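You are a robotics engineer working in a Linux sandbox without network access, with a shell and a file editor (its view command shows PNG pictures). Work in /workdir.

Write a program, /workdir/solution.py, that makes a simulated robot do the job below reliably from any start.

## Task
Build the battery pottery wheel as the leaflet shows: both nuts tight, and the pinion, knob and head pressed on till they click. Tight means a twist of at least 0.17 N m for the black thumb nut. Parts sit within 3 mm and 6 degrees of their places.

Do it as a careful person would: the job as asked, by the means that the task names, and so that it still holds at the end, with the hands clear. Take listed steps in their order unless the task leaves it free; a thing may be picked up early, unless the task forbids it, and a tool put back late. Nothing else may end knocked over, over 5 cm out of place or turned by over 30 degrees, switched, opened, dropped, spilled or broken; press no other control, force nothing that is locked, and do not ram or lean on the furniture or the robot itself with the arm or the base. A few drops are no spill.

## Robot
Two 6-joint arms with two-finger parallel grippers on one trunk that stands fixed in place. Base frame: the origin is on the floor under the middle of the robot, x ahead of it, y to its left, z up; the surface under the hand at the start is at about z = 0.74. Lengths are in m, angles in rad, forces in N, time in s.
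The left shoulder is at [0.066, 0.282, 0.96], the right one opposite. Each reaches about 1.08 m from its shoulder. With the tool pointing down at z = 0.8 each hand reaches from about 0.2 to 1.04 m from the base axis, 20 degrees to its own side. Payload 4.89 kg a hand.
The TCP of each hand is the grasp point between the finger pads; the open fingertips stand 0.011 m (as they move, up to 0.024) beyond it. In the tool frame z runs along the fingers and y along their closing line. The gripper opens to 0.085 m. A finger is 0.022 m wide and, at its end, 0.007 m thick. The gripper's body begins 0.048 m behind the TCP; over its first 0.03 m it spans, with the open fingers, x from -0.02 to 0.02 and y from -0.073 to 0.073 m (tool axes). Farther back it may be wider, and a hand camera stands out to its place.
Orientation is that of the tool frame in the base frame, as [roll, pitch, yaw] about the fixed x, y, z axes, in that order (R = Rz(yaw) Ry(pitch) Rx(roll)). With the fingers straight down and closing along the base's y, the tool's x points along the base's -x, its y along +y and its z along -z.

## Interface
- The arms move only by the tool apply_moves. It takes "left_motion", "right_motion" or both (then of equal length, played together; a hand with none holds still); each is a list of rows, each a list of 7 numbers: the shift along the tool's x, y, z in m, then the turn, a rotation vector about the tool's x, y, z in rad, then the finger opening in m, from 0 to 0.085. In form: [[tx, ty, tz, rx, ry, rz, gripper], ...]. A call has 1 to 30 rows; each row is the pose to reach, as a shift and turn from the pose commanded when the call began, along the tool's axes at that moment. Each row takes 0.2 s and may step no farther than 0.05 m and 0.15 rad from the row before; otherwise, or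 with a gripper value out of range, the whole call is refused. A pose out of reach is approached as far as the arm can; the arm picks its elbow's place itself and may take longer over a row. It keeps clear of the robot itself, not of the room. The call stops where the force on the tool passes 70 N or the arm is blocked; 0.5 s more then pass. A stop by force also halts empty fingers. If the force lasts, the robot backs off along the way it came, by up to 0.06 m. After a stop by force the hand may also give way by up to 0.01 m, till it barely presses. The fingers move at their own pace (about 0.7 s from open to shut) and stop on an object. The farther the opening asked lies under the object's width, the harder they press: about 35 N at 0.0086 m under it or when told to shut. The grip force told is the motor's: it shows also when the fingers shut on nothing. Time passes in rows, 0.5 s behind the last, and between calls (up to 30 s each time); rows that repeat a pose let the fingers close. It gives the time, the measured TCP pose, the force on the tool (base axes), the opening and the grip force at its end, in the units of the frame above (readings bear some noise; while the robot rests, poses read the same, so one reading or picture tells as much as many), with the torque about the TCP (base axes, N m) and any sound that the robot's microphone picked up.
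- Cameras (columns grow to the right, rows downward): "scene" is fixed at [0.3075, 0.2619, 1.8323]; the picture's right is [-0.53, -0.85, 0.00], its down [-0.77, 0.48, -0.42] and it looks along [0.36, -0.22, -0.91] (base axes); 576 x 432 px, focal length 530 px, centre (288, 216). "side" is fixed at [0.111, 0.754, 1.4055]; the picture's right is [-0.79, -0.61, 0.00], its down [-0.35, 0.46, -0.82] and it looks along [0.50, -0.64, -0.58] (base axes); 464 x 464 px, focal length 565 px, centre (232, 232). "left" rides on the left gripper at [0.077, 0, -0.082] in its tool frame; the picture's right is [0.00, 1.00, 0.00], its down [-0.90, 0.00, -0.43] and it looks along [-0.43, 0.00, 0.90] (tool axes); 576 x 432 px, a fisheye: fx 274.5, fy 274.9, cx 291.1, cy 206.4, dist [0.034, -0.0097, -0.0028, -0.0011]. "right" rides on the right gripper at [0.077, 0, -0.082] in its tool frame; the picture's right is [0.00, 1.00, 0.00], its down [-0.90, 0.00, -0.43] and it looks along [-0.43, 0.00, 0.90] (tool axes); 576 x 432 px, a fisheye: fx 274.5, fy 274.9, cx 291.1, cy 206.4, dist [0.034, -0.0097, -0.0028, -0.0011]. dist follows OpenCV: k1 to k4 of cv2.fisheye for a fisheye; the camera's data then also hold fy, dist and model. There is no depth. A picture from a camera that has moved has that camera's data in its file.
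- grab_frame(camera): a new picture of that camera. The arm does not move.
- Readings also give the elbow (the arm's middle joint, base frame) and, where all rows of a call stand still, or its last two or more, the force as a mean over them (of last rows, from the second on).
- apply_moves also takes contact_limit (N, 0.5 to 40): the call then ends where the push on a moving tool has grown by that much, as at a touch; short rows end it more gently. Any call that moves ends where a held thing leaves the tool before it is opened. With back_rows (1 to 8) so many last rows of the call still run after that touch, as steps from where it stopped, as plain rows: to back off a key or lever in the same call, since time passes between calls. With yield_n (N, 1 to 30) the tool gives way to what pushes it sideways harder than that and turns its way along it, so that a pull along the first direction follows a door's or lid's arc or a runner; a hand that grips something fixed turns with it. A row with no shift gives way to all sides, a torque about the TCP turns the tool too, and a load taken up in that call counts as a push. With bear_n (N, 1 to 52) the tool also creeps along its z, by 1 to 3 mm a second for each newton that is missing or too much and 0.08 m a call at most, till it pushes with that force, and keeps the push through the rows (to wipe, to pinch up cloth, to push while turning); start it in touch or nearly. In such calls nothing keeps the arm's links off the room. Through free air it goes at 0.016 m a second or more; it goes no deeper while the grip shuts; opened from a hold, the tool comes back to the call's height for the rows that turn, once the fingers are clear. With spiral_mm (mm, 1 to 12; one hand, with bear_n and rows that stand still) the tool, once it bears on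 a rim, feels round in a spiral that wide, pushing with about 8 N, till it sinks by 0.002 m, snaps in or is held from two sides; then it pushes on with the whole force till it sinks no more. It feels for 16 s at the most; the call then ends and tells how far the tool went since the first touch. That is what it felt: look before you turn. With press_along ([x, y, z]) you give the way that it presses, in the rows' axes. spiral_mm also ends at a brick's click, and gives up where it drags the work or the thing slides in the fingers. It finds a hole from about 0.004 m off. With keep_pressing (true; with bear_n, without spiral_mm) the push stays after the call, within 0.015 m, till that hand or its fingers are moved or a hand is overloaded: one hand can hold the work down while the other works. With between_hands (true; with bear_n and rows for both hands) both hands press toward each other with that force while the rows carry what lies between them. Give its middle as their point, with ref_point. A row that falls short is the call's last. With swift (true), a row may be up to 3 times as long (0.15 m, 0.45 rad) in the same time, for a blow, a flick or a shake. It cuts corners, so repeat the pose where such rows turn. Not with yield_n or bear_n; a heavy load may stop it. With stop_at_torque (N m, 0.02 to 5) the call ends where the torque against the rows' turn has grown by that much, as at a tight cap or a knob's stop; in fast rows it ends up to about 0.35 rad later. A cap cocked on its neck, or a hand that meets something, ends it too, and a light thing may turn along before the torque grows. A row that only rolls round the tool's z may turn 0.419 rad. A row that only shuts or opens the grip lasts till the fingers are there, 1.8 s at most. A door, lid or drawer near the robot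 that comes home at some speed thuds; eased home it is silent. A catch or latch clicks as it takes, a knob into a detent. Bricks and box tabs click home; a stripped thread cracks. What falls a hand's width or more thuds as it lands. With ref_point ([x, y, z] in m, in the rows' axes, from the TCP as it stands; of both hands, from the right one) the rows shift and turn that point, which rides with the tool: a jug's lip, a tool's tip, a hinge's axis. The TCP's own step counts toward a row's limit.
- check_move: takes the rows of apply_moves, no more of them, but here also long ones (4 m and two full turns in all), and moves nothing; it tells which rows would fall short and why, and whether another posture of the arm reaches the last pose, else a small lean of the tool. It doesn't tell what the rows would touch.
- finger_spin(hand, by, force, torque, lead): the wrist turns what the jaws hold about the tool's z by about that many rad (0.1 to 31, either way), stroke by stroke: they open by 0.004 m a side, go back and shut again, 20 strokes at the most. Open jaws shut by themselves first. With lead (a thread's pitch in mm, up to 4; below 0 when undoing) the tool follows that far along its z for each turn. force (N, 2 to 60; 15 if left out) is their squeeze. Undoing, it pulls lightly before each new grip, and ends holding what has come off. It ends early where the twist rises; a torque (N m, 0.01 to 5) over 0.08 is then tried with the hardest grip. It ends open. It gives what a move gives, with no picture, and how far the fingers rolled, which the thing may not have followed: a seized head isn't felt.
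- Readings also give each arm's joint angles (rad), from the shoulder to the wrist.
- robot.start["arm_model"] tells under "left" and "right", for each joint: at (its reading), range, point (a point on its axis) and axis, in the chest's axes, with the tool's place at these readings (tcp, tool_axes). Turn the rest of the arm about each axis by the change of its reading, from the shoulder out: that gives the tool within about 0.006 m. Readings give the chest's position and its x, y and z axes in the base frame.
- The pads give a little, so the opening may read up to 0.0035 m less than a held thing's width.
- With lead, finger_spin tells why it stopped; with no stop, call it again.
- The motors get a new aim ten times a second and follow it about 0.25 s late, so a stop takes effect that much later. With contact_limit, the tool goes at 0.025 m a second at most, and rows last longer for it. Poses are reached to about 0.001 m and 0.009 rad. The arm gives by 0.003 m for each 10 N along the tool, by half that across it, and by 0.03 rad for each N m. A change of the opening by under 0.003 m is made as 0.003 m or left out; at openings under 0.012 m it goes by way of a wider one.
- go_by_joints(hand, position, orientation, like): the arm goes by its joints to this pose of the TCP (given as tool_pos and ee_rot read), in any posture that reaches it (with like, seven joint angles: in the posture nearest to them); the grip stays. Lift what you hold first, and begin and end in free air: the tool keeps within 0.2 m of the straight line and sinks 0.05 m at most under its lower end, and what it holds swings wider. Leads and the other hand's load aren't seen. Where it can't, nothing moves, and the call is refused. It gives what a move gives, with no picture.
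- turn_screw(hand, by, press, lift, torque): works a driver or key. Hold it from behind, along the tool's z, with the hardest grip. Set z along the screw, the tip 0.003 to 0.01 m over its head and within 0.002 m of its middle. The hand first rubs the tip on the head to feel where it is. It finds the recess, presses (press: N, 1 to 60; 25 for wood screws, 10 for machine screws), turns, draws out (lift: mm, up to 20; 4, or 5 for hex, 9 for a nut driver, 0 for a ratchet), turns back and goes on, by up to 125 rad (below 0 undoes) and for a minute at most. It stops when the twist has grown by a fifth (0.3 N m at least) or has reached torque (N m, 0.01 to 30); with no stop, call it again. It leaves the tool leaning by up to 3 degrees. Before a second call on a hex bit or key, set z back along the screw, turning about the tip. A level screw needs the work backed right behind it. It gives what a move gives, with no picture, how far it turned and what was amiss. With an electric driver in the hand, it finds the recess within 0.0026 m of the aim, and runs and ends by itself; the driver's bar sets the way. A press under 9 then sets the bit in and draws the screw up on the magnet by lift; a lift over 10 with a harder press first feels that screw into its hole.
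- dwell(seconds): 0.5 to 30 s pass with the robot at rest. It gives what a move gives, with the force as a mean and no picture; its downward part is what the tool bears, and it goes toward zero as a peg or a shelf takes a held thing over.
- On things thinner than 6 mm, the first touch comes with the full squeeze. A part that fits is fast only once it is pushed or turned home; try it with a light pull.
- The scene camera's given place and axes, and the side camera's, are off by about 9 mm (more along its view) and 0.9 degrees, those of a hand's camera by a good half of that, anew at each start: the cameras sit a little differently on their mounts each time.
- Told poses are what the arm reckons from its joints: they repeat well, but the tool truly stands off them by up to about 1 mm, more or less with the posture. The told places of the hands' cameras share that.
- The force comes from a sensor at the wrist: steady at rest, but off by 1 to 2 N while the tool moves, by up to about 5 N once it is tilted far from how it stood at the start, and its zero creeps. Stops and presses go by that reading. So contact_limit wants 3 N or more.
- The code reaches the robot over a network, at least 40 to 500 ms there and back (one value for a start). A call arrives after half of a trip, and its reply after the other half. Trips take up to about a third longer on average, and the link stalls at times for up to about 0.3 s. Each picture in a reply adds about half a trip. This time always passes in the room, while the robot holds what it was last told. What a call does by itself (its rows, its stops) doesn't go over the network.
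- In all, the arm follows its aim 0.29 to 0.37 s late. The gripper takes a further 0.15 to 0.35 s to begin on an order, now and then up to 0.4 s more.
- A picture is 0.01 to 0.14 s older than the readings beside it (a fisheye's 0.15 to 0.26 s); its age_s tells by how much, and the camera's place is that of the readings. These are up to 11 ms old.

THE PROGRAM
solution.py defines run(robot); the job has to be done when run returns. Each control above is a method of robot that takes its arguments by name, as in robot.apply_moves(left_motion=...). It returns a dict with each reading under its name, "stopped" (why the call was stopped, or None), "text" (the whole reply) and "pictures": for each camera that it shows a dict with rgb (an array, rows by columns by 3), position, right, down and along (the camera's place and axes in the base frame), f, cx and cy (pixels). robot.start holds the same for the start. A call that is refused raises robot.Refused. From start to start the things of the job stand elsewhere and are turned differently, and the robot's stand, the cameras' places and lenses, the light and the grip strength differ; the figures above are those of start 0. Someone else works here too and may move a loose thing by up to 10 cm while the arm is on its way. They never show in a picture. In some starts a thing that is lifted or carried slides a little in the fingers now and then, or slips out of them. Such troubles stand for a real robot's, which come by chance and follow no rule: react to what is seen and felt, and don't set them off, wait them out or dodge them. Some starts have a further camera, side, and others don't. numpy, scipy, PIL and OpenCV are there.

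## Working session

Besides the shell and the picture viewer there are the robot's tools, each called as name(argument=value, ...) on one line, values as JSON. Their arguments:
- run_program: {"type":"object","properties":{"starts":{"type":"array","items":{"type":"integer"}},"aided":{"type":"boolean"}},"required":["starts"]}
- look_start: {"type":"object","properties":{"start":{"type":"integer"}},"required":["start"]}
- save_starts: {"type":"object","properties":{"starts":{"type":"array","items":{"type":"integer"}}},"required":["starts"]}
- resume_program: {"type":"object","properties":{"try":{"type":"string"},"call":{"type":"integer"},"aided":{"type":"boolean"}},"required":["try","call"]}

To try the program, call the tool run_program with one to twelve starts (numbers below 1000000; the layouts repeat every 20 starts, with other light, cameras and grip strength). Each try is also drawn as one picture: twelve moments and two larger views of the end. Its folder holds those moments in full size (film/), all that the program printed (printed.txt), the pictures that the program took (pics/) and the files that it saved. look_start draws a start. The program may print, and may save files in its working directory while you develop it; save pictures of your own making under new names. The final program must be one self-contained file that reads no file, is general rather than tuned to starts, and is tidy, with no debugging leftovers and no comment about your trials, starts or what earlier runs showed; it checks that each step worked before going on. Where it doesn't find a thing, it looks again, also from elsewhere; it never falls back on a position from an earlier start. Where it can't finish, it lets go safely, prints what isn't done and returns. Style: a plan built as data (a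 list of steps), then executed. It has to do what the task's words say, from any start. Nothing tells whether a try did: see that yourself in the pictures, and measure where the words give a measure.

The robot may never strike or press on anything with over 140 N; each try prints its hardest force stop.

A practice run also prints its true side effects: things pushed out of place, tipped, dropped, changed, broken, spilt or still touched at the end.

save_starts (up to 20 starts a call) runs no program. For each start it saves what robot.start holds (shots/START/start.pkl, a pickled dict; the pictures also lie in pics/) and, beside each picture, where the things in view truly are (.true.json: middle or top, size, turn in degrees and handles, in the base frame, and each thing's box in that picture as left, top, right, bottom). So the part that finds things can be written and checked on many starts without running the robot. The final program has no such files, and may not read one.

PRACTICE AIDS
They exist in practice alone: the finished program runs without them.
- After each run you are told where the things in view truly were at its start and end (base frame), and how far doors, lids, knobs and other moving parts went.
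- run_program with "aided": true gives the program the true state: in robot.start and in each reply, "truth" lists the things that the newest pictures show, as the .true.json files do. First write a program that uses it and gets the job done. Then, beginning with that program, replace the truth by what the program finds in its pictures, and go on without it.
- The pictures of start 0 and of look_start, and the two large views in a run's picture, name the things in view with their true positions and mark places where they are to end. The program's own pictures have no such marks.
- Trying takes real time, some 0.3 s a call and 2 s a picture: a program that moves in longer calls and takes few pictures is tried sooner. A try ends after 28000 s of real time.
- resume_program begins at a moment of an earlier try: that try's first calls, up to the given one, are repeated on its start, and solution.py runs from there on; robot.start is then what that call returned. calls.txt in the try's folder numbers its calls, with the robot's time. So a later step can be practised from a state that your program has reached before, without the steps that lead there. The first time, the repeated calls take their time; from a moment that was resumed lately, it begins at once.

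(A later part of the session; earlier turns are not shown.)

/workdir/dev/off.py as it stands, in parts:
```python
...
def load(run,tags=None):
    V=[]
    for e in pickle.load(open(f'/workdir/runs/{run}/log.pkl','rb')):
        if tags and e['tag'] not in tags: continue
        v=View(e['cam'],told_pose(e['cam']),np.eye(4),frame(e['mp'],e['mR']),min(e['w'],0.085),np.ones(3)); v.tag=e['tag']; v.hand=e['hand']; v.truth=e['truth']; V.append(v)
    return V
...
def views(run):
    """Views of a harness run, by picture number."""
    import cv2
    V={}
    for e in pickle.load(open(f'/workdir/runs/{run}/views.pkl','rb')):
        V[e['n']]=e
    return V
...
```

```bash
cd /workdir; cat dev/harness.py dev/exp.py dev/brief.sh tmp/ed.py; cat dev/src/30*
```

```text
"""Development wrapper: logs notes, calls and views."""
import os; os.environ['OMP_NUM_THREADS']=os.environ['OPENBLAS_NUM_THREADS']='1'
import sys,pickle,time,traceback; sys.path.insert(0,'/workdir/dev')
import off, wheel, numpy as np, cv2
from off import six
STATE={'clock':0,'n':0,'pics':0,'truth':{}}
ALL=[wheel.CHASSIS,wheel.LEAFLET]+[st.part for st in wheel.PLAN]
def fmt(a):
    if isinstance(a,np.ndarray): return str((six(a) if a.shape==(4,4) else a).round(1)).replace('  ',' ').replace('  ',' ')
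    if isinstance(a,float): return f'{a:.4g}' if abs(a)<0.1 else f'{a:.2f}'
    return str(a)[:70]
def note(*a,show=None):
    if a[0]=='found' and STATE['n']>30:
        p=next(q for q in ALL if q.name==a[1]); mid=wheel.carry(a[3],p.middle)
        ts=[t for t in STATE['truth'].values() if off.NAMES.get(t['name']) is p or 'nut' in t['name'] and 'nut' in p.name]
        if ts:
            t=min(ts,key=lambda t:np.linalg.norm(t['centre']-mid)); a=(*a,'lean',float(np.degrees(wheel.lean_of(a[3]))),'| err',(mid-t['centre'])*1000,'tilt',t.get('tilt'))
    with open('notes.txt','a') as f: f.write(f"[{STATE['n']} {STATE['clock']:.0f}s p{STATE['pics']}] "+' '.join(fmt(x) for x in a)+'\n')
    if show:
        os.makedirs('ov',exist_ok=True); v,p,T=show
        cv2.imwrite(f"ov/{STATE['pics']:03d}_{p.name.replace(' ','')}.jpg",off.overlay(v,p.solids,T,300,margin=14)[...,::-1])
wheel.note=note
class Spy:
    def __init__(s,r): s.r=r; s.start=r.start; s.Refused=r.Refused; s.see(r.start)
    def see(s,o):
        for t in o.get('truth') or []: STATE['truth'][t['name'] if 'nut' not in t['name'] else (round(t['centre'][0],2),round(t['centre'][1],2))]=t
    def __getattr__(s,n):
        def call(**k):
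            o=getattr(s.r,n)(**k); STATE['n']+=1; STATE['clock']=o.get('clock',STATE['clock']); s.see(o)
            if n=='grab_frame': STATE['pics']+=1; STATE['last']=o.get('truth')
            else:
                h='left' if 'left_motion' in k or k.get('hand')=='left' else 'right'
                extra=[l for l in o['text'].split('\n') if not l.startswith(('left','right','chest','clock'))]
                ks=[x for x in o if not x.startswith(('left','right','chest')) and x not in('clock','text','stopped','pictures','truth')]
                with open('calls.log','a') as f: f.write(f"[{STATE['n']} {STATE['clock']:.1f}] {n} {h} { {a:(b if 'motion' not in a else len(b)) for a,b in k.items()} } p={o[h+'_tool_pos']} F={o[h+'_force']} M={o[h+'_wrist_torque']} w={o[h+'_gripper_width']} g={o[h+'_finger_force']} {extra} {ks}\n")
            return o
        return call
VIEWS=[]
_look=wheel.Hand.look
def look(self):
    v=_look(self)
    if self.load:
        for t in STATE.get('last') or []:
            if (off.NAMES.get(t['name']) is self.load.part or 'nut' in t['name'] and 'nut' in self.load.part.name) and t['centre'][2]>0.775 and np.linalg.norm(t['centre']-v.tool[:3,3])<0.08:
                note('   truth in hand',(wheel.carry(np.linalg.inv(v.tool),t['centre'])-wheel.carry(self.load.held,self.load.part.middle))*1000,'tilt',t.get('tilt'))
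    VIEWS.append(dict(n=STATE['pics'],call=STATE['n'],hand=self.name,pose=v.pose,told=v.told,tool=v.tool,w=self.width,focal=v.focal,centre=v.centre,dist=v.distortion,truth=STATE.get('last'))); return v
wheel.Hand.look=look
def run(robot,body=None):
    t0=time.time(); c0=time.process_time()
    try: (body or wheel.run)(Spy(robot))
    except Exception as e: print('EXC',repr(e),traceback.extract_tb(e.__traceback__)[-1][1:3]); traceback.print_exc(file=open('trace.txt','w'))
    pickle.dump(VIEWS,open('views.pkl','wb'))
    print('sim',STATE['clock'],'real',round(time.time()-t0),'cpu',round(time.process_time()-c0),'pics',STATE['pics'])

CK={}
_attempt=wheel.Builder.attempt
def attempt(self,*a):
    b=self.bench
    CK[STATE['n']]=dict(loose={ALL.index(p):T.copy() for p,T in b.loose.items()},mounted={ALL.index(p):T.copy() for p,T in b.mounted.items()},table=b.table,
        hands=[dict(mount=h.mount,height_error=h.height_error,brackets=list(h.brackets),pose=h.pose,opening=h.opening) for h in self.hands],pics=STATE['pics'])
    pickle.dump(CK,open('ck.pkl','wb'))
    return _attempt(self,*a)
wheel.Builder.attempt=attempt
def restore(builder,run,call):
    c=pickle.load(open(f'/workdir/runs/{run}/ck.pkl','rb'))[call]; b=builder.bench
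    b.loose={ALL[i]:T for i,T in c['loose'].items()}; b.mounted={ALL[i]:T for i,T in c['mounted'].items()}; b.table=c['table']
    for h,d in zip(builder.hands,c['hands']): h.__dict__.update(d)
    STATE['n']=call; STATE['pics']=c['pics']
"""Practice drops: the program lets each part go on purpose, to try its recovery."""
import harness, wheel, numpy as np
from wheel import *
from harness import note, STATE
def install(rng,share=1.0,only=None):
    done=set(); orig=Builder.line_up
    def line_up(self,hand,step,place):
        part=step.part
        if part not in done and (only is None or part.name in only):
            done.add(part)
            if rng.random()<share:
                load=hand.load
                over=raised(self.bench.seat(step,place@load.held),step.rise+20*MM)@inv(load.held)
                t=1.0 if rng.random()<0.45 else rng.uniform(0.1,0.95)
                lean=rng.choice([0,0,15,35])*DEG; a=rng.uniform(0,6.28)
                start=hand.pose; way=hand.between(start,over,0.005); tgt=way[int(t*(len(way)-1))].copy()
                tgt[2,3]=max(over[2,3],start[2,3]+0.08); tgt[:2,3]+=rng.uniform(-0.03,0.03,2)
                if part is COVER: lean=0
                tgt[:3,:3]=rot(lean*np.array([np.cos(a),np.sin(a),0]))@tgt[:3,:3]
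                pts=self.bench.points()
                while min(hand.room(tgt,load.width+0.012,pts),clearance(part.bounds,tgt@load.held,pts))<0.012: tgt=raised(tgt,0.005)
                tgt=hand.nearest_reached(tgt)
                self.travel(hand,tgt)
                note('DROP',part.name,float(t),float(lean/DEG),(tgt@load.held)[:3,3]*1000,'in chassis',(inv(self.bench.loose[CHASSIS])@tgt@load.held)[:3,3]*1000)
                hand.load=None; hand.opening=min(0.085,load.width+0.014)
                d=unit(np.r_[(over-start)[:2,3],0])*0.008
                hand.play([hand.nearest_reached(frame(d*k)@tgt) for k in (1,2,3,4)]); hand.set_opening(0)
                hand.load=load; hand.check_hold()
        return orig(self,hand,step,place)
    Builder.line_up=line_up
def steps(builder,last=None):
    for step in PLAN:
        if step.part in builder.bench.mounted: continue
        needs=[p for p in (step.onto,step.meshes,SLEEVE if step.part is IDLER else None,BEARING if step.part is SPINDLE_GEAR else None,COVER if PLAN.index(step)>8 else None) if p not in (None,CHASSIS)]
        if any(p not in builder.bench.mounted for p in needs): print('skip',step.part.name); continue
        try: builder.carry_out(step)
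        except (Hopeless,Trouble) as e: note('FAILED',step.part.name,e); print('FAILED',step.part.name,e,STATE['n'])
        if step.part.name==last: break
    builder.stand_back()
def drops(seed=0,share=1.0,only=None,last=None):
    def body(robot):
        install(np.random.default_rng([seed,int(abs(robot.start['left_tool_pos'][0])*1e4)]),share,only)
        builder=Builder(robot); builder.survey(); steps(builder,last)
    return body
def resume(run,call,last=None,**drop):
    def body(robot):
        if drop: install(np.random.default_rng(drop.pop('seed',0)),**drop)
        builder=Builder(robot); harness.restore(builder,run,call); steps(builder,last)
    return body
#!/bin/sh
# brief.sh run [from call] [to call]
awk -v a=${2:-31} -v b=${3:-9999} '{n=substr($1,2)+0; if(n>=a&&n<=b)print}' /workdir/runs/$1/notes.txt | grep -E "DROP|TROUBLE|FAILED|found|relay|gone|put down" | sed 's/ is not where it should be/ LOST/; s/\[ */[/g; s/  */ /g; s/\. / /g' | cut -c1-${4:-170}
def sub(path,a,b,n=1):
    path=path if '/' in path else __import__('glob').glob(f'/workdir/dev/src/{path}*')[0]
    s=open(path).read(); assert s.count(a)>=1,(path,a); open(path,'w').write(s.replace(a,b) if n==0 else s.replace(a,b,n))
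def between(path,a,b,new):
    path=path if '/' in path else __import__('glob').glob(f'/workdir/dev/src/{path}*')[0]
    s=open(path).read(); i=s.index(a); j=s.index(b,i) if b else len(s); open(path,'w').write(s[:i]+new+s[j:])
# ---------------------------------------------------------------- pictures

WIDE_REACHES = (6, 4, 2.5, 1.5, 1, 1)       # pixels within which a fit looks for edges, round by round
STRESS_HUE = 1.3 * np.eye(3) - 0.6 / 3      # weighs changes of hue more than changes of brightness


def tip_reach(opening):
    """How far the fingertips stand beyond the TCP at this opening."""
    return np.sqrt(0.057 ** 2 - (opening / 2 - 0.0067) ** 2) - 0.0326


@lru_cache(100)
def gripper(opening):
    """Boxes that enclose the fingers and the gripper's body, in the tool frame."""
    half, tip = opening / 2 / MM, tip_reach(opening) / MM
    fingers = [link for s in (-1, 1) for link in (
        box('black', 0, s * (half + 4), 22.5, 8, tip - 20, tip),
        box('black', 0, s * (half + 7), 22.5, 14, tip - 42, tip - 20),
        box('black', 0, s * (half + 19), 40, 38, -70, tip - 35))]
    return fingers + [box('black', 0, 0, 76, 130, -160, -50)]


def sample(image, pixels):
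    flat = pixels.reshape(-1, 2).astype(np.float32)
    rows = np.zeros((len(flat) // 1024 + 1, 1024, 2), np.float32)
    rows.reshape(-1, 2)[:len(flat)] = flat
    values = cv2.remap(image, rows, None, cv2.INTER_LINEAR, borderMode=cv2.BORDER_REPLICATE)
    return values.reshape(-1, *image.shape[2:])[:len(flat)].reshape(*pixels.shape[:-1], *image.shape[2:])


def told_pose(picture):
    u, _, vt = np.linalg.svd(np.c_[picture['right'], picture['down'], picture['along']])
    return frame(picture['position'], u @ vt)


class View:
    """A picture of a hand's fisheye camera, with the fingers that stand in it."""

    def __init__(self, picture, told, mount, tool, opening, usual_gain):
        self.rgb = picture['rgb']
        self.told, self.pose, self.tool = told, told @ mount, tool
        self.screens = [(gripper(opening), tool)]       # the fingers and what they hold
        self.focal = np.array([picture['f'], picture['fy']])
        self.centre = np.array([picture['cx'], picture['cy']])
        self.distortion = [*picture['dist'][::-1], 1]
        self.gain = self.exposure(usual_gain)
        self.light = {}     # on the level faces of each material: below 0 is shade, 1 is glare
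        smooth = cv2.GaussianBlur((self.rgb @ STRESS_HUE).astype(np.float32), (0, 0), 0.6)
        self.slopes = [cv2.Scharr(smooth, -1, 1 - k, k, scale=1 / 32) for k in (0, 1)]

    @property
    def eye(self):
        return self.pose[:3, 3]

    def exposure(self, usual):
        """How bright each channel is, judged by the bare table if enough of it shows."""
        pixels = lattice((0, 0), np.array(self.rgb.shape[1::-1]) - 1, 5).reshape(-1, 2)
        colours, (x, y, _) = sample(self.rgb, pixels) + 1.0, self.on_table(self.rays(pixels)).T
        red, green, blue = colours.T
        wooden = ((abs(red / green - 1.35) < 0.22) | (red > 250)) & (abs(blue / green - 0.68) < 0.13) & (green > 45)
        wooden &= (x > 0.45) & (x < 1.15) & (abs(y) < 0.6) & self.inside(pixels)
        if wooden.mean() < 0.03:
            return usual
        wood = np.median(colours[wooden], axis=0)
        gain, clipped = wood / WOOD, wood > 248
        return np.where(clipped, np.maximum(gain, gain[~clipped].mean()), gain)

    def on_table(self, rays):
        return self.eye + rays * (TABLE - self.eye[2]) / np.minimum(rays[..., 2:], -1e-6)

    def pixels(self, local):
        across = np.maximum(np.hypot(local[..., 0], local[..., 1]), 1e-9)
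        angle = np.minimum(np.arctan2(across, local[..., 2]), 1.5)
        scale = angle * np.polyval(self.distortion, angle * angle) / across
        return self.centre + self.focal * local[..., :2] * scale[..., None]

    def project(self, points):
        return self.pixels(carry(inv(self.pose), points))

    def rays(self, pixels):
        flat = (pixels - self.centre) / self.focal
        angle = bent = norm(flat, axis=-1, keepdims=True)
        for _ in range(4):
            angle = bent / np.polyval(self.distortion, angle * angle)
        return np.concatenate([unit(flat) * np.sin(angle), np.cos(angle)], -1) @ self.pose[:3, :3].T

    def inside(self, pixels):
        framed = ((pixels > 3) & (pixels < np.array(self.rgb.shape[1::-1]) - 4)).all(-1)
        return framed & (norm(pixels - self.centre, axis=-1) < 1.03 * self.focal[0])

    def shows(self, points, others=()):
        """Which of the points are in the picture and hidden neither by the hand nor by other things."""
        depth = cast([*self.screens, *others], self.eye, unit(points - self.eye))[0]
        return self.inside(self.project(points)) & (depth > norm(points - self.eye, axis=1) - 0.4 * MM)

    def window(self, part, pose, margin):
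        """Corners of the rectangle of pixels round a part."""
        pixels = self.project(carry(pose, part.cloud))
        return pixels.min(0) - margin, pixels.max(0) + margin

    def colours(self, scene, which, level):
        """The colours in which a scene on the table should show, given what `cast` found."""
        looks = []
        for colour in [solid.colour for solids, _ in scene for solid in solids]:
            (top, wall, glaring), light = np.array(COLOURS[colour]), self.light.get(colour, 0)
            looks.append((wall, top + light * (glaring - top if light > 0 else top)))
        wall, top = np.moveaxis(np.array(looks + [(WOOD, WOOD)])[which], 1, 0)
        return np.minimum((wall + level[:, None] * (top - wall)) * self.gain, 255)

    def paint(self, scene, pixels):
        return self.colours(scene, *cast(scene, self.eye, self.rays(pixels))[1:])

    def edges(self, model, others):
        """The edges of a model that show in this view: points, normals and the step in colour across them."""
        scene, points, tangents = [*model, *others], [], []
        for solids, pose in model:
            step = max(MM, norm(pose[:3, 3] - self.eye) * 2.5 / self.focal[0])
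            local_points, local_tangents = outline(solids, carry(inv(pose), self.eye), step)
            points.append(carry(pose, local_points))
            tangents.append(local_tangents @ pose[:3, :3].T)
        points, tangents = np.concatenate(points), np.concatenate(tangents)
        pixels, seen = self.project(points), self.shows(points, scene)
        normals = unit(self.project(points + 0.1 * MM * tangents) - pixels) @ [[0, 1], [-1, 0]]
        points, pixels, normals = points[seen], pixels[seen], normals[seen]
        sides = self.paint(scene, np.r_[pixels + 0.7 * normals, pixels - 0.7 * normals])
        steps = (sides[:len(points)] - sides[len(points):]) @ STRESS_HUE
        plain = norm(steps, axis=1) > 15
        return points[plain], normals[plain], unit(steps[plain])

    def contrast(self, pixels, normals, steps):
        """Strength of the edges at these pixels, as far as they run and change colour as expected."""
        gx, gy = (sample(slope, pixels) for slope in self.slopes)
        agreeing = np.maximum(((gx * normals[..., :1] + gy * normals[..., 1:]) * steps).sum(-1), 0)
        return agreeing ** 3 / ((gx * gx + gy * gy).sum(-1) + 1e-6)

    def nearest_edge(self, pixels, normals, steps, reach):
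        """Offset along each normal to the best edge within about `reach` pixels, and its weight."""
        offsets = np.arange(-np.ceil(4 * reach) - 2, np.ceil(4 * reach) + 3) / 2
        strength = self.contrast(pixels[:, None] + offsets[:, None] * normals[:, None], normals[:, None], steps[:, None])
        before, peak, after = strength[:, :-2], strength[:, 1:-1], strength[:, 2:]
        merit = peak * (peak >= before) * (peak > after) * np.exp(-0.5 * (offsets[1:-1] / reach) ** 2)
        best = np.arange(len(pixels)), merit.argmax(1)
        before, peak, after, found = before[best], peak[best], after[best], merit[best] > 0
        offset = found * (offsets[best[1] + 1] + 0.25 * (before - after) / np.minimum(before - 2 * peak + after, -1e-6))
        return offset, found * peak ** 2 / (peak ** 2 + 16) / (1 + (1.5 * offset / reach) ** 2)


def fit(views, model, spread, others=(), reaches=(3, 2, 1.5, 1, 1), mount_spread=None):
    """Moves a model, a list of (solids, pose), as one body until its edges lie on those in the views.

    `spread` tells how far its first member may be expected to shift along and turn about the base's axes. With
    `mount_spread` the camera's error on its mount is solved for too, and is put into the views.
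    Returns the first member's pose and the share of the model's edges that the views bear out.
    """
    spread = np.r_[spread, np.zeros(6) if mount_spread is None else mount_spread]
    pivot, free, state = frame(model[0][1][:3, 3]), np.flatnonzero(spread), np.zeros(12)

    def pixels(view, points, state):
        camera = view.pose if mount_spread is None else view.told @ nudge(state[6:])
        return view.pixels(carry(inv(camera) @ pivot @ nudge(state[:6]), points))

    if mount_spread is not None:
        mount = inv(views[0].told) @ views[0].pose
        state[6:] = *mount[:3, 3], *turn_of(mount)
    for reach in reaches:
        now = pivot @ nudge(state[:6])
        normal = np.diag(spread[free] ** -2.0)
        pull, weights = -normal @ state[free], []
        for view in views:
            points, normals, steps = view.edges([(solids, now @ inv(pivot) @ pose) for solids, pose in model], others)
            points = carry(inv(now), points)
            at = pixels(view, points, state)
            offset, weight = view.nearest_edge(at, normals, steps, reach)
            rates = np.array([((pixels(view, points, state + 1e-6 * np.eye(12)[i]) - at) * normals).sum(1) * 1e6
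                              for i in free])
            normal, pull = normal + (rates * weight) @ rates.T, pull + rates @ (weight * offset)
            weights.append(weight)
        state[free] += np.linalg.solve(normal, pull)
        for view in views if mount_spread is not None else ():
            view.pose = view.told @ nudge(state[6:])
    weights = np.concatenate(weights)
    return pivot @ nudge(state[:6]) @ inv(pivot) @ model[0][1], weights.sum() / (len(weights) + 5)


def freedom(part, pose, distance, angle=0.15):
    """The spread for `fit` of a part that can slide and turn on what it rests on."""
    return np.array([distance, distance, 0, 0, 0, angle * (part.period > 0 or lean_of(pose) > 1e-3)])
```

```bash
cd /workdir; ls runs | tail -20; sh dev/brief.sh 018_start41 800 1100 170 | tail -70
```

```text
012_start17
012_start3
013_start0
014_start21
014_start24
014_start26
014_start27
015_start21
015_start22
015_start23
015_start25
015_start28
015_start30
015_start31
015_start34
016_start23
018_start41
018_start43
018_start52
018_start55
[803 3455s p248] DROP thumb nut 1.00 0 [668.7 244.4 840 ] in chassis [-90.3 -73.5 100 ]
[805 3460s p248] TROUBLE the thumb nut LOST
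[821 3509s p254] found thumb nut 0.66 [669.3 259.2 740 -0 -0 -16.3] lean 0 | err [1.3 0.2 0.5] tilt 0
[896 3852s p277] DROP guide arm 0.47 15.00 [774.1 -18.2 895.9] in chassis [172.5 34.4 155.9]
[898 3856s p277] TROUBLE the guide arm LOST
[914 3921s p283] found guide arm 0.83 [869.2 57.2 740 -0 0 -2584 ] lean 1.479e-06 | err [-1 -0.8 0 ] tilt 0
[930 3989s p288] TROUBLE the guide arm LOST
[943 4050s p294] found guide arm 0.45 [775.1 120.9 852.1 -144.7 68.2 1995.6] lean 7.71 | err [1.3 1.1 0 ] tilt 8
[943 4050s p294] relay guide arm left 0.021 0.012 0 1.207e-06 [680 0 767.3]
[951 4100s p296] put down [680.1 -1.7 739.7] 0.31
[970 4134s p301] TROUBLE the guide arm LOST
[983 4195s p307] found guide arm 0.39 [773.6 120.4 851.7 -164.9 42.1 2169.7] lean 7.94 | err [0.2 0.5 -0.4] tilt 8
[983 4195s p307] relay guide arm left 0.021 0.012 7.94 1.207e-06 [680 0 767.3]
[991 4247s p309] put down [680.7 0.7 739.5] 0.16
[1010 4282s p314] TROUBLE the guide arm LOST
[1023 4343s p320] found guide arm 0.42 [774.3 120.6 851.6 -163.7 54 2000.7] lean 8.31 | err [1.3 0.7 -0.6] tilt 8
[1023 4343s p320] relay guide arm left 0.021 0.012 0 1.207e-06 [680 0 767.3]
[1031 4395s p322] put down [680.5 -0.6 739.4] 0.21
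[1050 4430s p327] TROUBLE the guide arm LOST
[1063 4490s p333] found guide arm 0.43 [775.1 120.7 852.2 -144.8 77.3 2005.8] lean 7.90 | err [1.1 0.8 0.1] tilt 8
[1073 4534s p336] TROUBLE the guide arm LOST
[1086 4595s p342] found guide arm 0.44 [775.4 120.8 851 -149.6 63.1 1999.2] lean 7.82 | err [1.5 0.9 -1.1] tilt 8
[1086 4595s p342] relay guide arm left 0.021 0.012 8.538e-07 1.207e-06 [680 0 767.3]
[1094 4646s p344] put down [680.2 -0.9 739 ] 0.35
[1097 4651s p344] FAILED guide arm the guide arm could not be put in
```

```bash
cd /workdir; awk '{n=substr($1,2)+0; if(n>=870&&n<=1075)print}' runs/018_start41/notes.txt | cut -c1-170 | grep -v traces | head -90; ls runs/018_start41/ov | tail -30
```

```text
[870 3793s p269] pressed snap
[874 3798s p270] chassis 0.54 [-0.4 0.2 0. 0. 0. -2.3]
[874 3798s p270] placed 0.65 0.73 [-0.1 0. 0. 0. 0. 0. ]
[874 3798s p270] way guide post left 3.53 0
[876 3803s p271] see guide post 0.31 [-0. 0.1 0. 0. 0. 0. ]
[879 3809s p272] held 0 0.0187 [ 0.3 -0.1 53.7 -3.1 3139.6 0.4]
[881 3815s p273]    truth in hand [-0.1 -0.9 0.6] tilt 0
[881 3815s p273] load 0.42 -0.35 0.41 -0.46 0.37 -0.73
[881 3815s p273] chassis 0.57 [-0. -0.4 0. 0. 0. 0.4]
[883 3818s p274]    truth in hand [-0.2 -1. 0.5] tilt 0
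[883 3818s p274] load 0.40 -0.41 0.38 -0.68 0.37 -0.92
[883 3818s p274] chassis 0.57 [-0. 0.2 0. 0. 0. 0.2]
[883 3818s p274] onto [-0.3 -0.1 0. 0. 0. 0.7]
[885 3824s p274] down [-0.1 -0.2 0.8 -2.8 -2. -0.2]
[889 3829s p275] chassis 0.62 [ 0.1 0.1 0. 0. 0. -0.7]
[889 3829s p275] placed 0.53 0.64 [-0. -0.1 0. 0. 0. -0. ]
[889 3829s p275] way guide arm right 7.24 0
[892 3840s p276] see guide arm 0.59 [-1. -0.7 0. 0. 0. -6.5]
[895 3846s p277] held 0 0.0209 [ 0.2 0.7 27.2 3139.5 -28.7 -6.7]
[896 3852s p277] DROP guide arm 0.47 15.00 [774.1 -18.2 895.9] in chassis [172.5 34.4 155.9]
[898 3856s p277] TROUBLE the guide arm is not where it should be
[914 3921s p283] found guide arm 0.83 [ 869.2 57.2 740.  -0.  0. -2584. ] lean 1.479e-06 | err [-1. -0.8 0. ] tilt 0
[914 3921s p283] chassis 0.67 [ 0.9 -1.6 0. 0. 0. 2.1]
[914 3921s p283] way guide arm left 6.22 0
[917 3963s p284] see guide arm 0.66 [-2. 0.2 0. 0. -0. 0.5]
[920 3968s p285] held 0 0.0209 [ 0.6 -0.2 27.6 3140.3 0.2 -2.3]
[922 3974s p286]    truth in hand [-0.7 -0.6 0.2] tilt 0
[922 3974s p286] load 0.46 0.04989 0.46 0.0309 0.45 -0.04281
[922 3974s p286] chassis 0.55 [-0.9 1.9 0. 0. 0. -2.4]
[924 3978s p287]    truth in hand [-0.4 -0.1 -0.1] tilt 0
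[924 3978s p287] load 0.42 0.03028 0.41 -0.004524 0.38 -0.40
[924 3978s p287] chassis 0.57 [ 0.1 -0.3 0. 0. 0. 2.5]
[924 3978s p287] onto [0.2 0. 0. 0. 0. 0. ]
[926 3984s p287] down [ 0.2 0. 0.4 -0.8 1.5 1.4]
[930 3989s p288] chassis 0.57 [-0.2 0.1 0. 0. 0. 1.9]
[930 3989s p288] placed 0.27 0.36 [ 3.7 -0.4 0. 0. 0. -4.5]
[930 3989s p288] TROUBLE the guide arm is not where it should be
[943 4050s p294] found guide arm 0.45 [ 775.1 120.9 852.1 -144.7 68.2 1995.6] lean 7.71 | err [1.3 1.1 0. ] tilt 8
[943 4050s p294] chassis 0.59 [ 0.2 0.1 0. 0. 0. -1.3]
[943 4050s p294] relay guide arm left 0.021 0.012 0 1.207e-06 [680. 0. 767.3]
[945 4082s p295] see guide arm 0.17 [ 2.7 -0.5 0. 0. 0. -0.4]
[948 4088s p296] held 0 0.0209 [ 1.7 -0.4 27.1 -3140.2 -32.4  8.3]
[951 4100s p296] put down [680.1 -1.7 739.7] 0.31
[954 4104s p296] way guide arm left 5.78 0
[956 4106s p297] see guide arm 0.70 [-0.2 0.1 0. 0. 0. -0.6]
[959 4112s p298] held 0 0.0209 [ -0.  -0.1 28.2 -3141.3 11.6 -2.2]
[962 4120s p299]    truth in hand [-0.8 -2. 0.1] tilt 2
[962 4120s p299] load 0.13 0.69 0.13 0.64 0.02865 -5.73
[962 4120s p299] chassis 0.57 [-0.1 -0.1 0. 0. 0. -1. ]
[964 4124s p300]    truth in hand [-0.4 -4.7 0.5] tilt 2
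[964 4124s p300] load 0.17 0.75 0.17 0.69 0.08489 -7.38
[964 4124s p300] chassis 0.58 [-0. 0.2 0. 0. 0. -0.8]
[964 4124s p300] onto [-0. -0.2 0. 0. 0. -0. ]
[966 4130s p300] down [-0.1 0. -0.1 -0.1 1.4 -4.7]
[970 4134s p301] chassis 0.52 [ 0.2 -0.1 0. 0. 0. -1. ]
[970 4134s p301] placed 0 0.15 [ 2.7 0.7 0. 0. 0. -48.9]
[970 4134s p301] TROUBLE the guide arm is not where it should be
[983 4195s p307] found guide arm 0.39 [ 773.6 120.4 851.7 -164.9 42.1 2169.7] lean 7.94 | err [ 0.2 0.5 -0.4] tilt 8
[983 4195s p307] chassis 0.59 [-0. 0. 0. 0. 0. 3.4]
[983 4195s p307] relay guide arm left 0.021 0.012 7.94 1.207e-06 [680. 0. 767.3]
[985 4230s p308] see guide arm 0.43 [ 0.1 0.6 0. 1.2 0.3 -8.8]
[988 4236s p309] held 0 0.0209 [ -0.3 -0.2 27.7 3141.2 6.3 -2.2]
[991 4247s p309] put down [680.7 0.7 739.5] 0.16
[994 4252s p309] way guide arm left 5.79 0
[996 4254s p310] see guide arm 0.69 [0.3 0.4 0. 0. 0. 0.7]
[999 4259s p311] held 0 0.0209 [ 0.4 -0.2 26.8 3140.2 -17.6 -2.4]
[1002 4268s p312]    truth in hand [-0.5 -0.7 -0.2] tilt 0
[1002 4268s p312] load 0.45 -0.04734 0.45 -0.09685 0.45 -0.15
[1002 4268s p312] chassis 0.55 [-0. 0. 0. 0. 0. -1.1]
[1004 4271s p313]    truth in hand [-0.8 -0.6 0.2] tilt 0
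[1004 4271s p313] load 0.38 -0.12 0.38 -0.17 0.37 -0.50
[1004 4271s p313] chassis 0.59 [ 0.1 -0.2 0. 0. 0. 1.4]
[1004 4271s p313] onto [ 0.1 0.2 0. 0. 0. -0. ]
[1006 4278s p313] down [-0.2 -0.2 0.8 -4.9 2.5 -6.6]
[1010 4282s p314] chassis 0.58 [-0. 0.2 0. 0. 0. -3.5]
[1010 4282s p314] placed 0.28 0.40 [ 3.6 0.2 0. 0. 0. -2.5]
[1010 4282s p314] TROUBLE the guide arm is not where it should be
[1023 4343s p320] found guide arm 0.42 [ 774.3 120.6 851.6 -163.7 54. 2000.7] lean 8.31 | err [ 1.3 0.7 -0.6] tilt 8
[1023 4343s p320] chassis 0.59 [-0. 0.1 0. 0. 0. 2.8]
[1023 4343s p320] relay guide arm left 0.021 0.012 0 1.207e-06 [680. 0. 767.3]
[1025 4377s p321] see guide arm 0.23 [ 3.8 0.6 0. 0. 0. -6.7]
[1028 4383s p322] held 0 0.0209 [ 0.1 -0.2 27.6 3141.3 23.7 2. ]
[1031 4395s p322] put down [680.5 -0.6 739.4] 0.21
[1034 4400s p322] way guide arm left 5.78 0
[1036 4401s p323] see guide arm 0.67 [ 0.1 0.3 0. 0. 0. -12.2]
[1039 4407s p324] held 0 0.0209 [ 0.2 -0.3 27.6 -3137.5 -12.3  7.6]
[1042 4415s p325]    truth in hand [-0.6 -0.9 0.1] tilt 0
[1042 4415s p325] load 0.52 -0.03985 0.52 -0.07399 0.52 -0.12
[1042 4415s p325] chassis 0.56 [-0.2 -0.2 0. 0. 0. -1.9]
[1044 4419s p326]    truth in hand [-0. -0.1 -0.2] tilt 0
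285_guidearm.jpg
286_guidearm.jpg
287_guidearm.jpg
288_guidearm.jpg
295_guidearm.jpg
296_guidearm.jpg
297_guidearm.jpg
298_guidearm.jpg
299_guidearm.jpg
300_guidearm.jpg
301_guidearm.jpg
308_guidearm.jpg
309_guidearm.jpg
310_guidearm.jpg
311_guidearm.jpg
312_guidearm.jpg
313_guidearm.jpg
314_guidearm.jpg
321_guidearm.jpg
322_guidearm.jpg
323_guidearm.jpg
324_guidearm.jpg
325_guidearm.jpg
326_guidearm.jpg
327_guidearm.jpg
334_guidearm.jpg
335_guidearm.jpg
336_guidearm.jpg
343_guidearm.jpg
344_guidearm.jpg
```

```bash
cd /workdir; cat dev/mont.py; ls runs/018_start41 runs/018_start41/film | head -40; grep -h "placed" runs/01[45]_start*/notes.txt | tail -3; for r in runs/015_start21 runs/015_start25 runs/015_start30 runs/015_start31 runs/018_start43 runs/018_start52 runs/018_start55; do grep "placed" $r/notes.txt | tail -1; done; ls runs/018_start41/pics | tail -5
```

```text
import sys, cv2, numpy as np
def montage(ims,cols,out=None,labels=None):
    h=max(i.shape[0] for i in ims); w=max(i.shape[1] for i in ims); rows=(len(ims)+cols-1)//cols
    W=np.zeros((h*rows,w*cols,3),np.uint8)
    for k,i in enumerate(ims):
        if i.ndim==2: i=np.dstack([i]*3)
        y,x=h*(k//cols),w*(k%cols); W[y:y+i.shape[0],x:x+i.shape[1]]=i
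        if labels: cv2.putText(W,str(labels[k]),(x+3,y+14),0,0.45,(0,255,255),1,cv2.LINE_AA)
    if out: cv2.imwrite(out,W[...,::-1])
    return W
if __name__=='__main__':
    cols=int(sys.argv[1]); sc=float(sys.argv[2]); fs=sys.argv[3:]
    montage([cv2.resize(cv2.imread(f)[...,::-1],None,fx=sc,fy=sc,interpolation=cv2.INTER_AREA if sc<1 else cv2.INTER_CUBIC) for f in fs],cols,'/workdir/tmp/a.png',[f.split('/')[-1][:-4] for f in fs])
runs/018_start41:
calls.log
calls.txt
ck.pkl
film
film.png
notes.txt
ov
pics
printed.txt
solution.py
views.pkl

runs/018_start41/film:
00_0s.png
01_59s.png
02_203s.png
03_327s.png
04_649s.png
05_1002s.png
06_1443s.png
07_1808s.png
08_2613s.png
09_3344s.png
10_4338s.png
11_4663s.png
[212 560s p70] placed 0.34 0.61 [-0.6 0.3 0. 0. 0. 0. ]
[229 744s p75] placed 0.36 0.61 [0. 0.5 0. 0. 0. 0. ]
[244 770s p80] placed 0.23 0.29 [-1. -0.2 0. 0. 0. 0. ]
[501 1734s p178] placed 0.26 0.39 [ 0.2 -0.2 0. 0. 0. -2. ]
[317 986s p103] placed 0.27 0.35 [-0.1 -0.2 0. 0. 0. 0.8]
[406 1180s p124] placed 0.25 0.31 [ 0.6 0.2 0. 0. 0. -8.2]
[317 935s p101] placed 0.35 0.36 [ 1.9 -0.1 0. 0. 0. 4.6]
[925 3750s p279] placed 0.28 0.35 [ 2.4 -0.1 0. 0. 0. 5. ]
[895 3770s p270] placed 0.40 0.48 [ 0.4 0. 0. 0. 0. -4.7]
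[935 2740s p298] placed 0.26 0.37 [ 1.2 -0. 0. 0. 0. -13.1]
991_left.png
993_left.json
993_left.png
995_left.json
995_left.png
```

```bash
cd /workdir; cat > tmp/g1.py <<'E'
import sys,pickle,glob,numpy as np
for f in sorted(glob.glob('runs/*/views.pkl')):
    V=pickle.load(open(f,'rb'))
    last=[(v['n'],t) for v in V for t in (v.get('truth') or []) if 'arm' in t['name'] and t['centre'][2]>0.84 and t['centre'][2]<0.865]
    post=[(v['n'],t) for v in V for t in (v.get('truth') or []) if 'post' in t['name'] and 0.83<t['centre'][2]<0.84]
    if last: print(f.split('/')[1],[(n,t.get('tilt'),round(t['centre'][2]*1000,1)) for n,t in last[-6:]],'post',[(t.get('tilt'),round(t['centre'][2]*1000,1)) for n,t in post[-2:]])
print(last[-1])
E
python tmp/g1.py; cat dev/cases.py | head -40
```

```text
009_start10 [(89, 8, 856.0)] post [(0, 836.0), (4, 837.0)]
009_start3 [(85, 8, 856.0)] post [(0, 836.0), (4, 837.0)]
009_start4 [(93, 6, 857.0)] post [(0, 836.0), (2, 836.0)]
009_start5 [(77, 5, 857.0)] post [(0, 836.0), (2, 836.0)]
009_start6 [(89, 8, 856.0)] post [(0, 836.0), (4, 837.0)]
009_start7 [(81, 8, 856.0)] post [(0, 836.0), (4, 837.0)]
009_start8 [(94, 6, 856.0)] post [(0, 836.0), (2, 836.0)]
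009_start9 [(75, 1, 858.0)] post [(0, 836.0), (0, 836.0)]
011_start9 [(108, 6, 857.0), (109, 6, 857.0), (110, 6, 857.0), (111, 6, 857.0), (112, 6, 857.0), (113, 6, 857.0)] post [(2, 836.0), (2, 836.0)]
012_start13 [(309, 176, 857.0)] post [(0, 836.0), (0, 836.0)]
015_start21 [(178, 5, 857.0)] post [(0, 836.0), (1, 836.0)]
015_start25 [(103, 4, 857.0)] post [(0, 836.0), (0, 836.0)]
015_start30 [(124, 7, 856.0)] post [(0, 836.0), (4, 836.0)]
015_start31 [(101, 4, 857.0)] post [(0, 836.0), (0, 836.0)]
018_start41 [(339, 8, 856.0), (340, 8, 856.0), (341, 8, 856.0), (342, 8, 856.0), (343, 8, 856.0), (344, 7, 856.0)] post [(4, 837.0), (4, 837.0)]
018_start43 [(279, 7, 856.0)] post [(0, 836.0), (4, 836.0)]
018_start52 [(270, 5, 857.0)] post [(0, 836.0), (1, 836.0)]
018_start55 [(298, 7, 856.0)] post [(0, 836.0), (3, 836.0)]
(298, {'name': 'teal guide arm', 'centre': [0.821, 0.033, 0.856], 'size': [0.066, 0.021, 0.014], 'yaw': 118.0, 'tilt': 7, 'foot_top_z': [0.846, 0.867]})
"""Offline cases: the state after each drop, with the views that followed."""
import re,pickle,glob
import off, harness, wheel
from off import *
ALL=harness.ALL
def bench_from(run,call):
    CK=pickle.load(open(f'/workdir/runs/{run}/ck.pkl','rb')); c=CK[max(k for k in CK if k<=call)]; b=Bench()
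    b.loose={ALL[i]:T for i,T in c['loose'].items()}; b.mounted={ALL[i]:T for i,T in c['mounted'].items()}; b.table=c['table']
    return b,c
def drops(run):
    out=[]
    for l in open(f'/workdir/runs/{run}/notes.txt'):
        m=re.match(r'\[(\d+) \d+s p(\d+)\] DROP ([a-z ]+) \d',l)
        if m: out.append((run,int(m[1]),int(m[2]),m[3]))
    return out
def case(run,call,pic,name):
    b,c=bench_from(run,call); part=next(st.part for st in PLAN if st.part.name==name and st.part in b.loose); del b.loose[part]
    return b,part
_E={}
def vs(run,ns):
    E=_E.setdefault(run,views(run)); return [view(run,E[n]) for n in ns]
def truth(V,part,b=None):
    ts=[t for v in V for t in v.truth or [] if NAMES.get(t['name']) is part or 'nut' in t['name'] and 'nut' in part.name]
    if b and 'nut' in part.name: ts=[t for t in ts if all(norm(carry(T,p.middle)-t['centre'])>0.008 for p,T in b.things() if 'nut' in p.name)]
    return ts[-1] if ts else None
def crop(v,point,radius,size=200):
    c=v.project(np.array(point)); h=radius*v.focal[0]/norm(v.eye-point); s=size/2/h
    return cv2.warpAffine(v.rgb,np.array([[s,0,size/2-s*c[0]],[0,s,size/2-s*c[1]]]),(size,size),flags=cv2.INTER_CUBIC)
```

```bash
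cd /workdir
cat > tmp/g2.py <<'E'
import sys,pickle,glob,numpy as np,collections
R=collections.defaultdict(list)
for f in sorted(glob.glob(sys.argv[1])):
    V=pickle.load(open(f,'rb')); last={}; ch=None
    for v in V:
        for t in v.get('truth') or []:
            if 'chassis' in t['name'] or 'base' in t['name']: ch=t
        for t in v.get('truth') or []:
            if ch is None: continue
            a=np.radians(ch['yaw']); d=np.array(t['centre'])-ch['centre']; p=np.array([d[0]*np.cos(a)+d[1]*np.sin(a),-d[0]*np.sin(a)+d[1]*np.cos(a),t['centre'][2]-0.74])*1000
            last[t['name']+(str(int(p[0]>0)) if 'nut' in t['name'] else '')]=(p,t.get('tilt'),(t.get('yaw',0) or 0)-ch['yaw'])
    for k,(p,tilt,yaw) in last.items():
        if abs(p[0])<95 and abs(p[1])<60: R[k].append(f"{abs(p[0]):.0f},{abs(p[1]):.0f},{p[2]:.0f}/{tilt}"+(f"/{(yaw+90)%180-90:.0f}" if any(w in k for w in('arm','batt','control','cover')) else ''))
for k,v in R.items(): print(k,' '.join(v))
E
python tmp/g2.py 'runs/01[58]_*/views.pkl'
```

```text
wheel chassis 0,0,36/0 0,0,36/0 0,0,36/0 0,0,36/0 0,0,36/0 0,0,36/0 0,0,36/0 0,0,36/0 0,0,36/0 0,0,36/0 0,0,36/0 0,0,36/0
battery pack 9,36,25/0/0 10,35,25/0/0 10,36,25/0/0 10,35,25/0/0 9,36,25/0/0 11,36,25/0/0 10,36,25/0/0 9,36,25/0/0 10,35,25/180/0 11,35,25/0/1 10,37,25/180/0 10,36,25/0/0
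blue speed control 63,29,46/0/0 62,30,46/0/0 63,31,46/0/0 62,30,46/0/0 62,30,46/0/0 63,29,46/0/0 63,30,46/0/0 62,30,46/0/0 62,30,46/0/0 62,29,46/0/0 62,31,46/0/0 62,30,46/0/0
motor 27,25,34/0 27,25,34/0 28,23,34/0 28,24,34/0 27,24,34/0 28,23,34/0 28,24,34/0 27,24,34/0 27,24,34/0 28,24,34/0 28,23,34/0 27,24,34/0
black spacer sleeve 1,17,30/0 2,18,30/0 3,17,30/0 2,18,30/0 2,17,30/0 3,17,30/0 2,17,30/0 2,17,30/0 1,17,30/180 2,18,30/0 1,17,30/0 2,17,30/180
brass thrust bearing 35,0,39/0 35,0,39/1 35,0,39/1 35,0,39/0 35,1,39/0 34,1,39/0 35,1,39/0 35,0,39/0 35,1,39/180 34,0,39/0 35,0,39/0 35,0,39/0
yellow idler gear 2,17,52/0 2,17,52/0 3,17,52/0 2,18,52/0 2,17,52/0 3,17,52/0 2,17,52/0 1,16,52/0 2,17,52/0 2,18,52/0 2,17,52/0 2,17,52/0
spindle gear 35,0,67/0 35,1,67/1 35,0,67/1 36,0,67/0 35,0,67/0 34,0,67/0 35,1,67/0 35,0,67/1 35,1,67/0 34,0,67/0 35,0,67/0 35,0,67/0
green wheel cover 0,1,46/0/0 0,1,46/0/0 1,0,46/0/0 0,0,46/0/0 0,0,46/0/0 1,0,46/0/0 0,0,46/0/0 0,1,46/0/0 0,1,46/0/0 0,1,46/0/1 0,0,46/0/0 1,0,46/0/0
purple slip pan 36,2,78/0 34,1,78/0 34,1,78/0 35,1,78/0 35,1,78/0 33,1,78/0 35,0,78/0 34,1,78/0 34,1,78/0 35,0,78/0 35,0,78/0 34,1,78/0
teal guide post 36,34,96/1 35,34,96/0 36,34,96/4 36,34,96/0 35,34,97/4 35,35,96/4 35,34,96/1 36,34,96/3
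teal guide arm 14,24,117/5/25 15,24,117/4/25 14,23,116/7/26 15,24,117/4/26 13,25,116/7/25 13,24,116/7/26 15,24,117/5/26 14,24,116/7/25
red pinion 27,25,52/0 27,25,52/0 28,23,52/0 28,24,52/0 27,24,52/0 28,23,52/0 28,24,52/0 27,24,52/0 27,24,52/0 28,24,52/0 28,23,52/0 27,24,52/0
black thumb nut1 80,46,71/0 80,45,71/0 80,44,71/0 79,45,71/0 80,45,71/0 80,45,71/0 80,45,71/0 80,45,71/0 80,45,71/0 80,45,71/0
white speed knob 63,29,76/0 62,30,76/0 63,31,76/0 62,30,76/0 62,30,76/0 63,29,76/0 63,30,76/0 62,30,76/0 62,30,76/0 62,29,76/0 62,31,76/0 62,30,76/0
black thumb nut0 80,46,71/0 81,44,71/0 80,44,71/0 80,45,71/0 80,45,71/0 79,46,71/0 80,45,71/0 80,45,71/0 80,44,71/0 80,46,72/180 81,45,71/180
```

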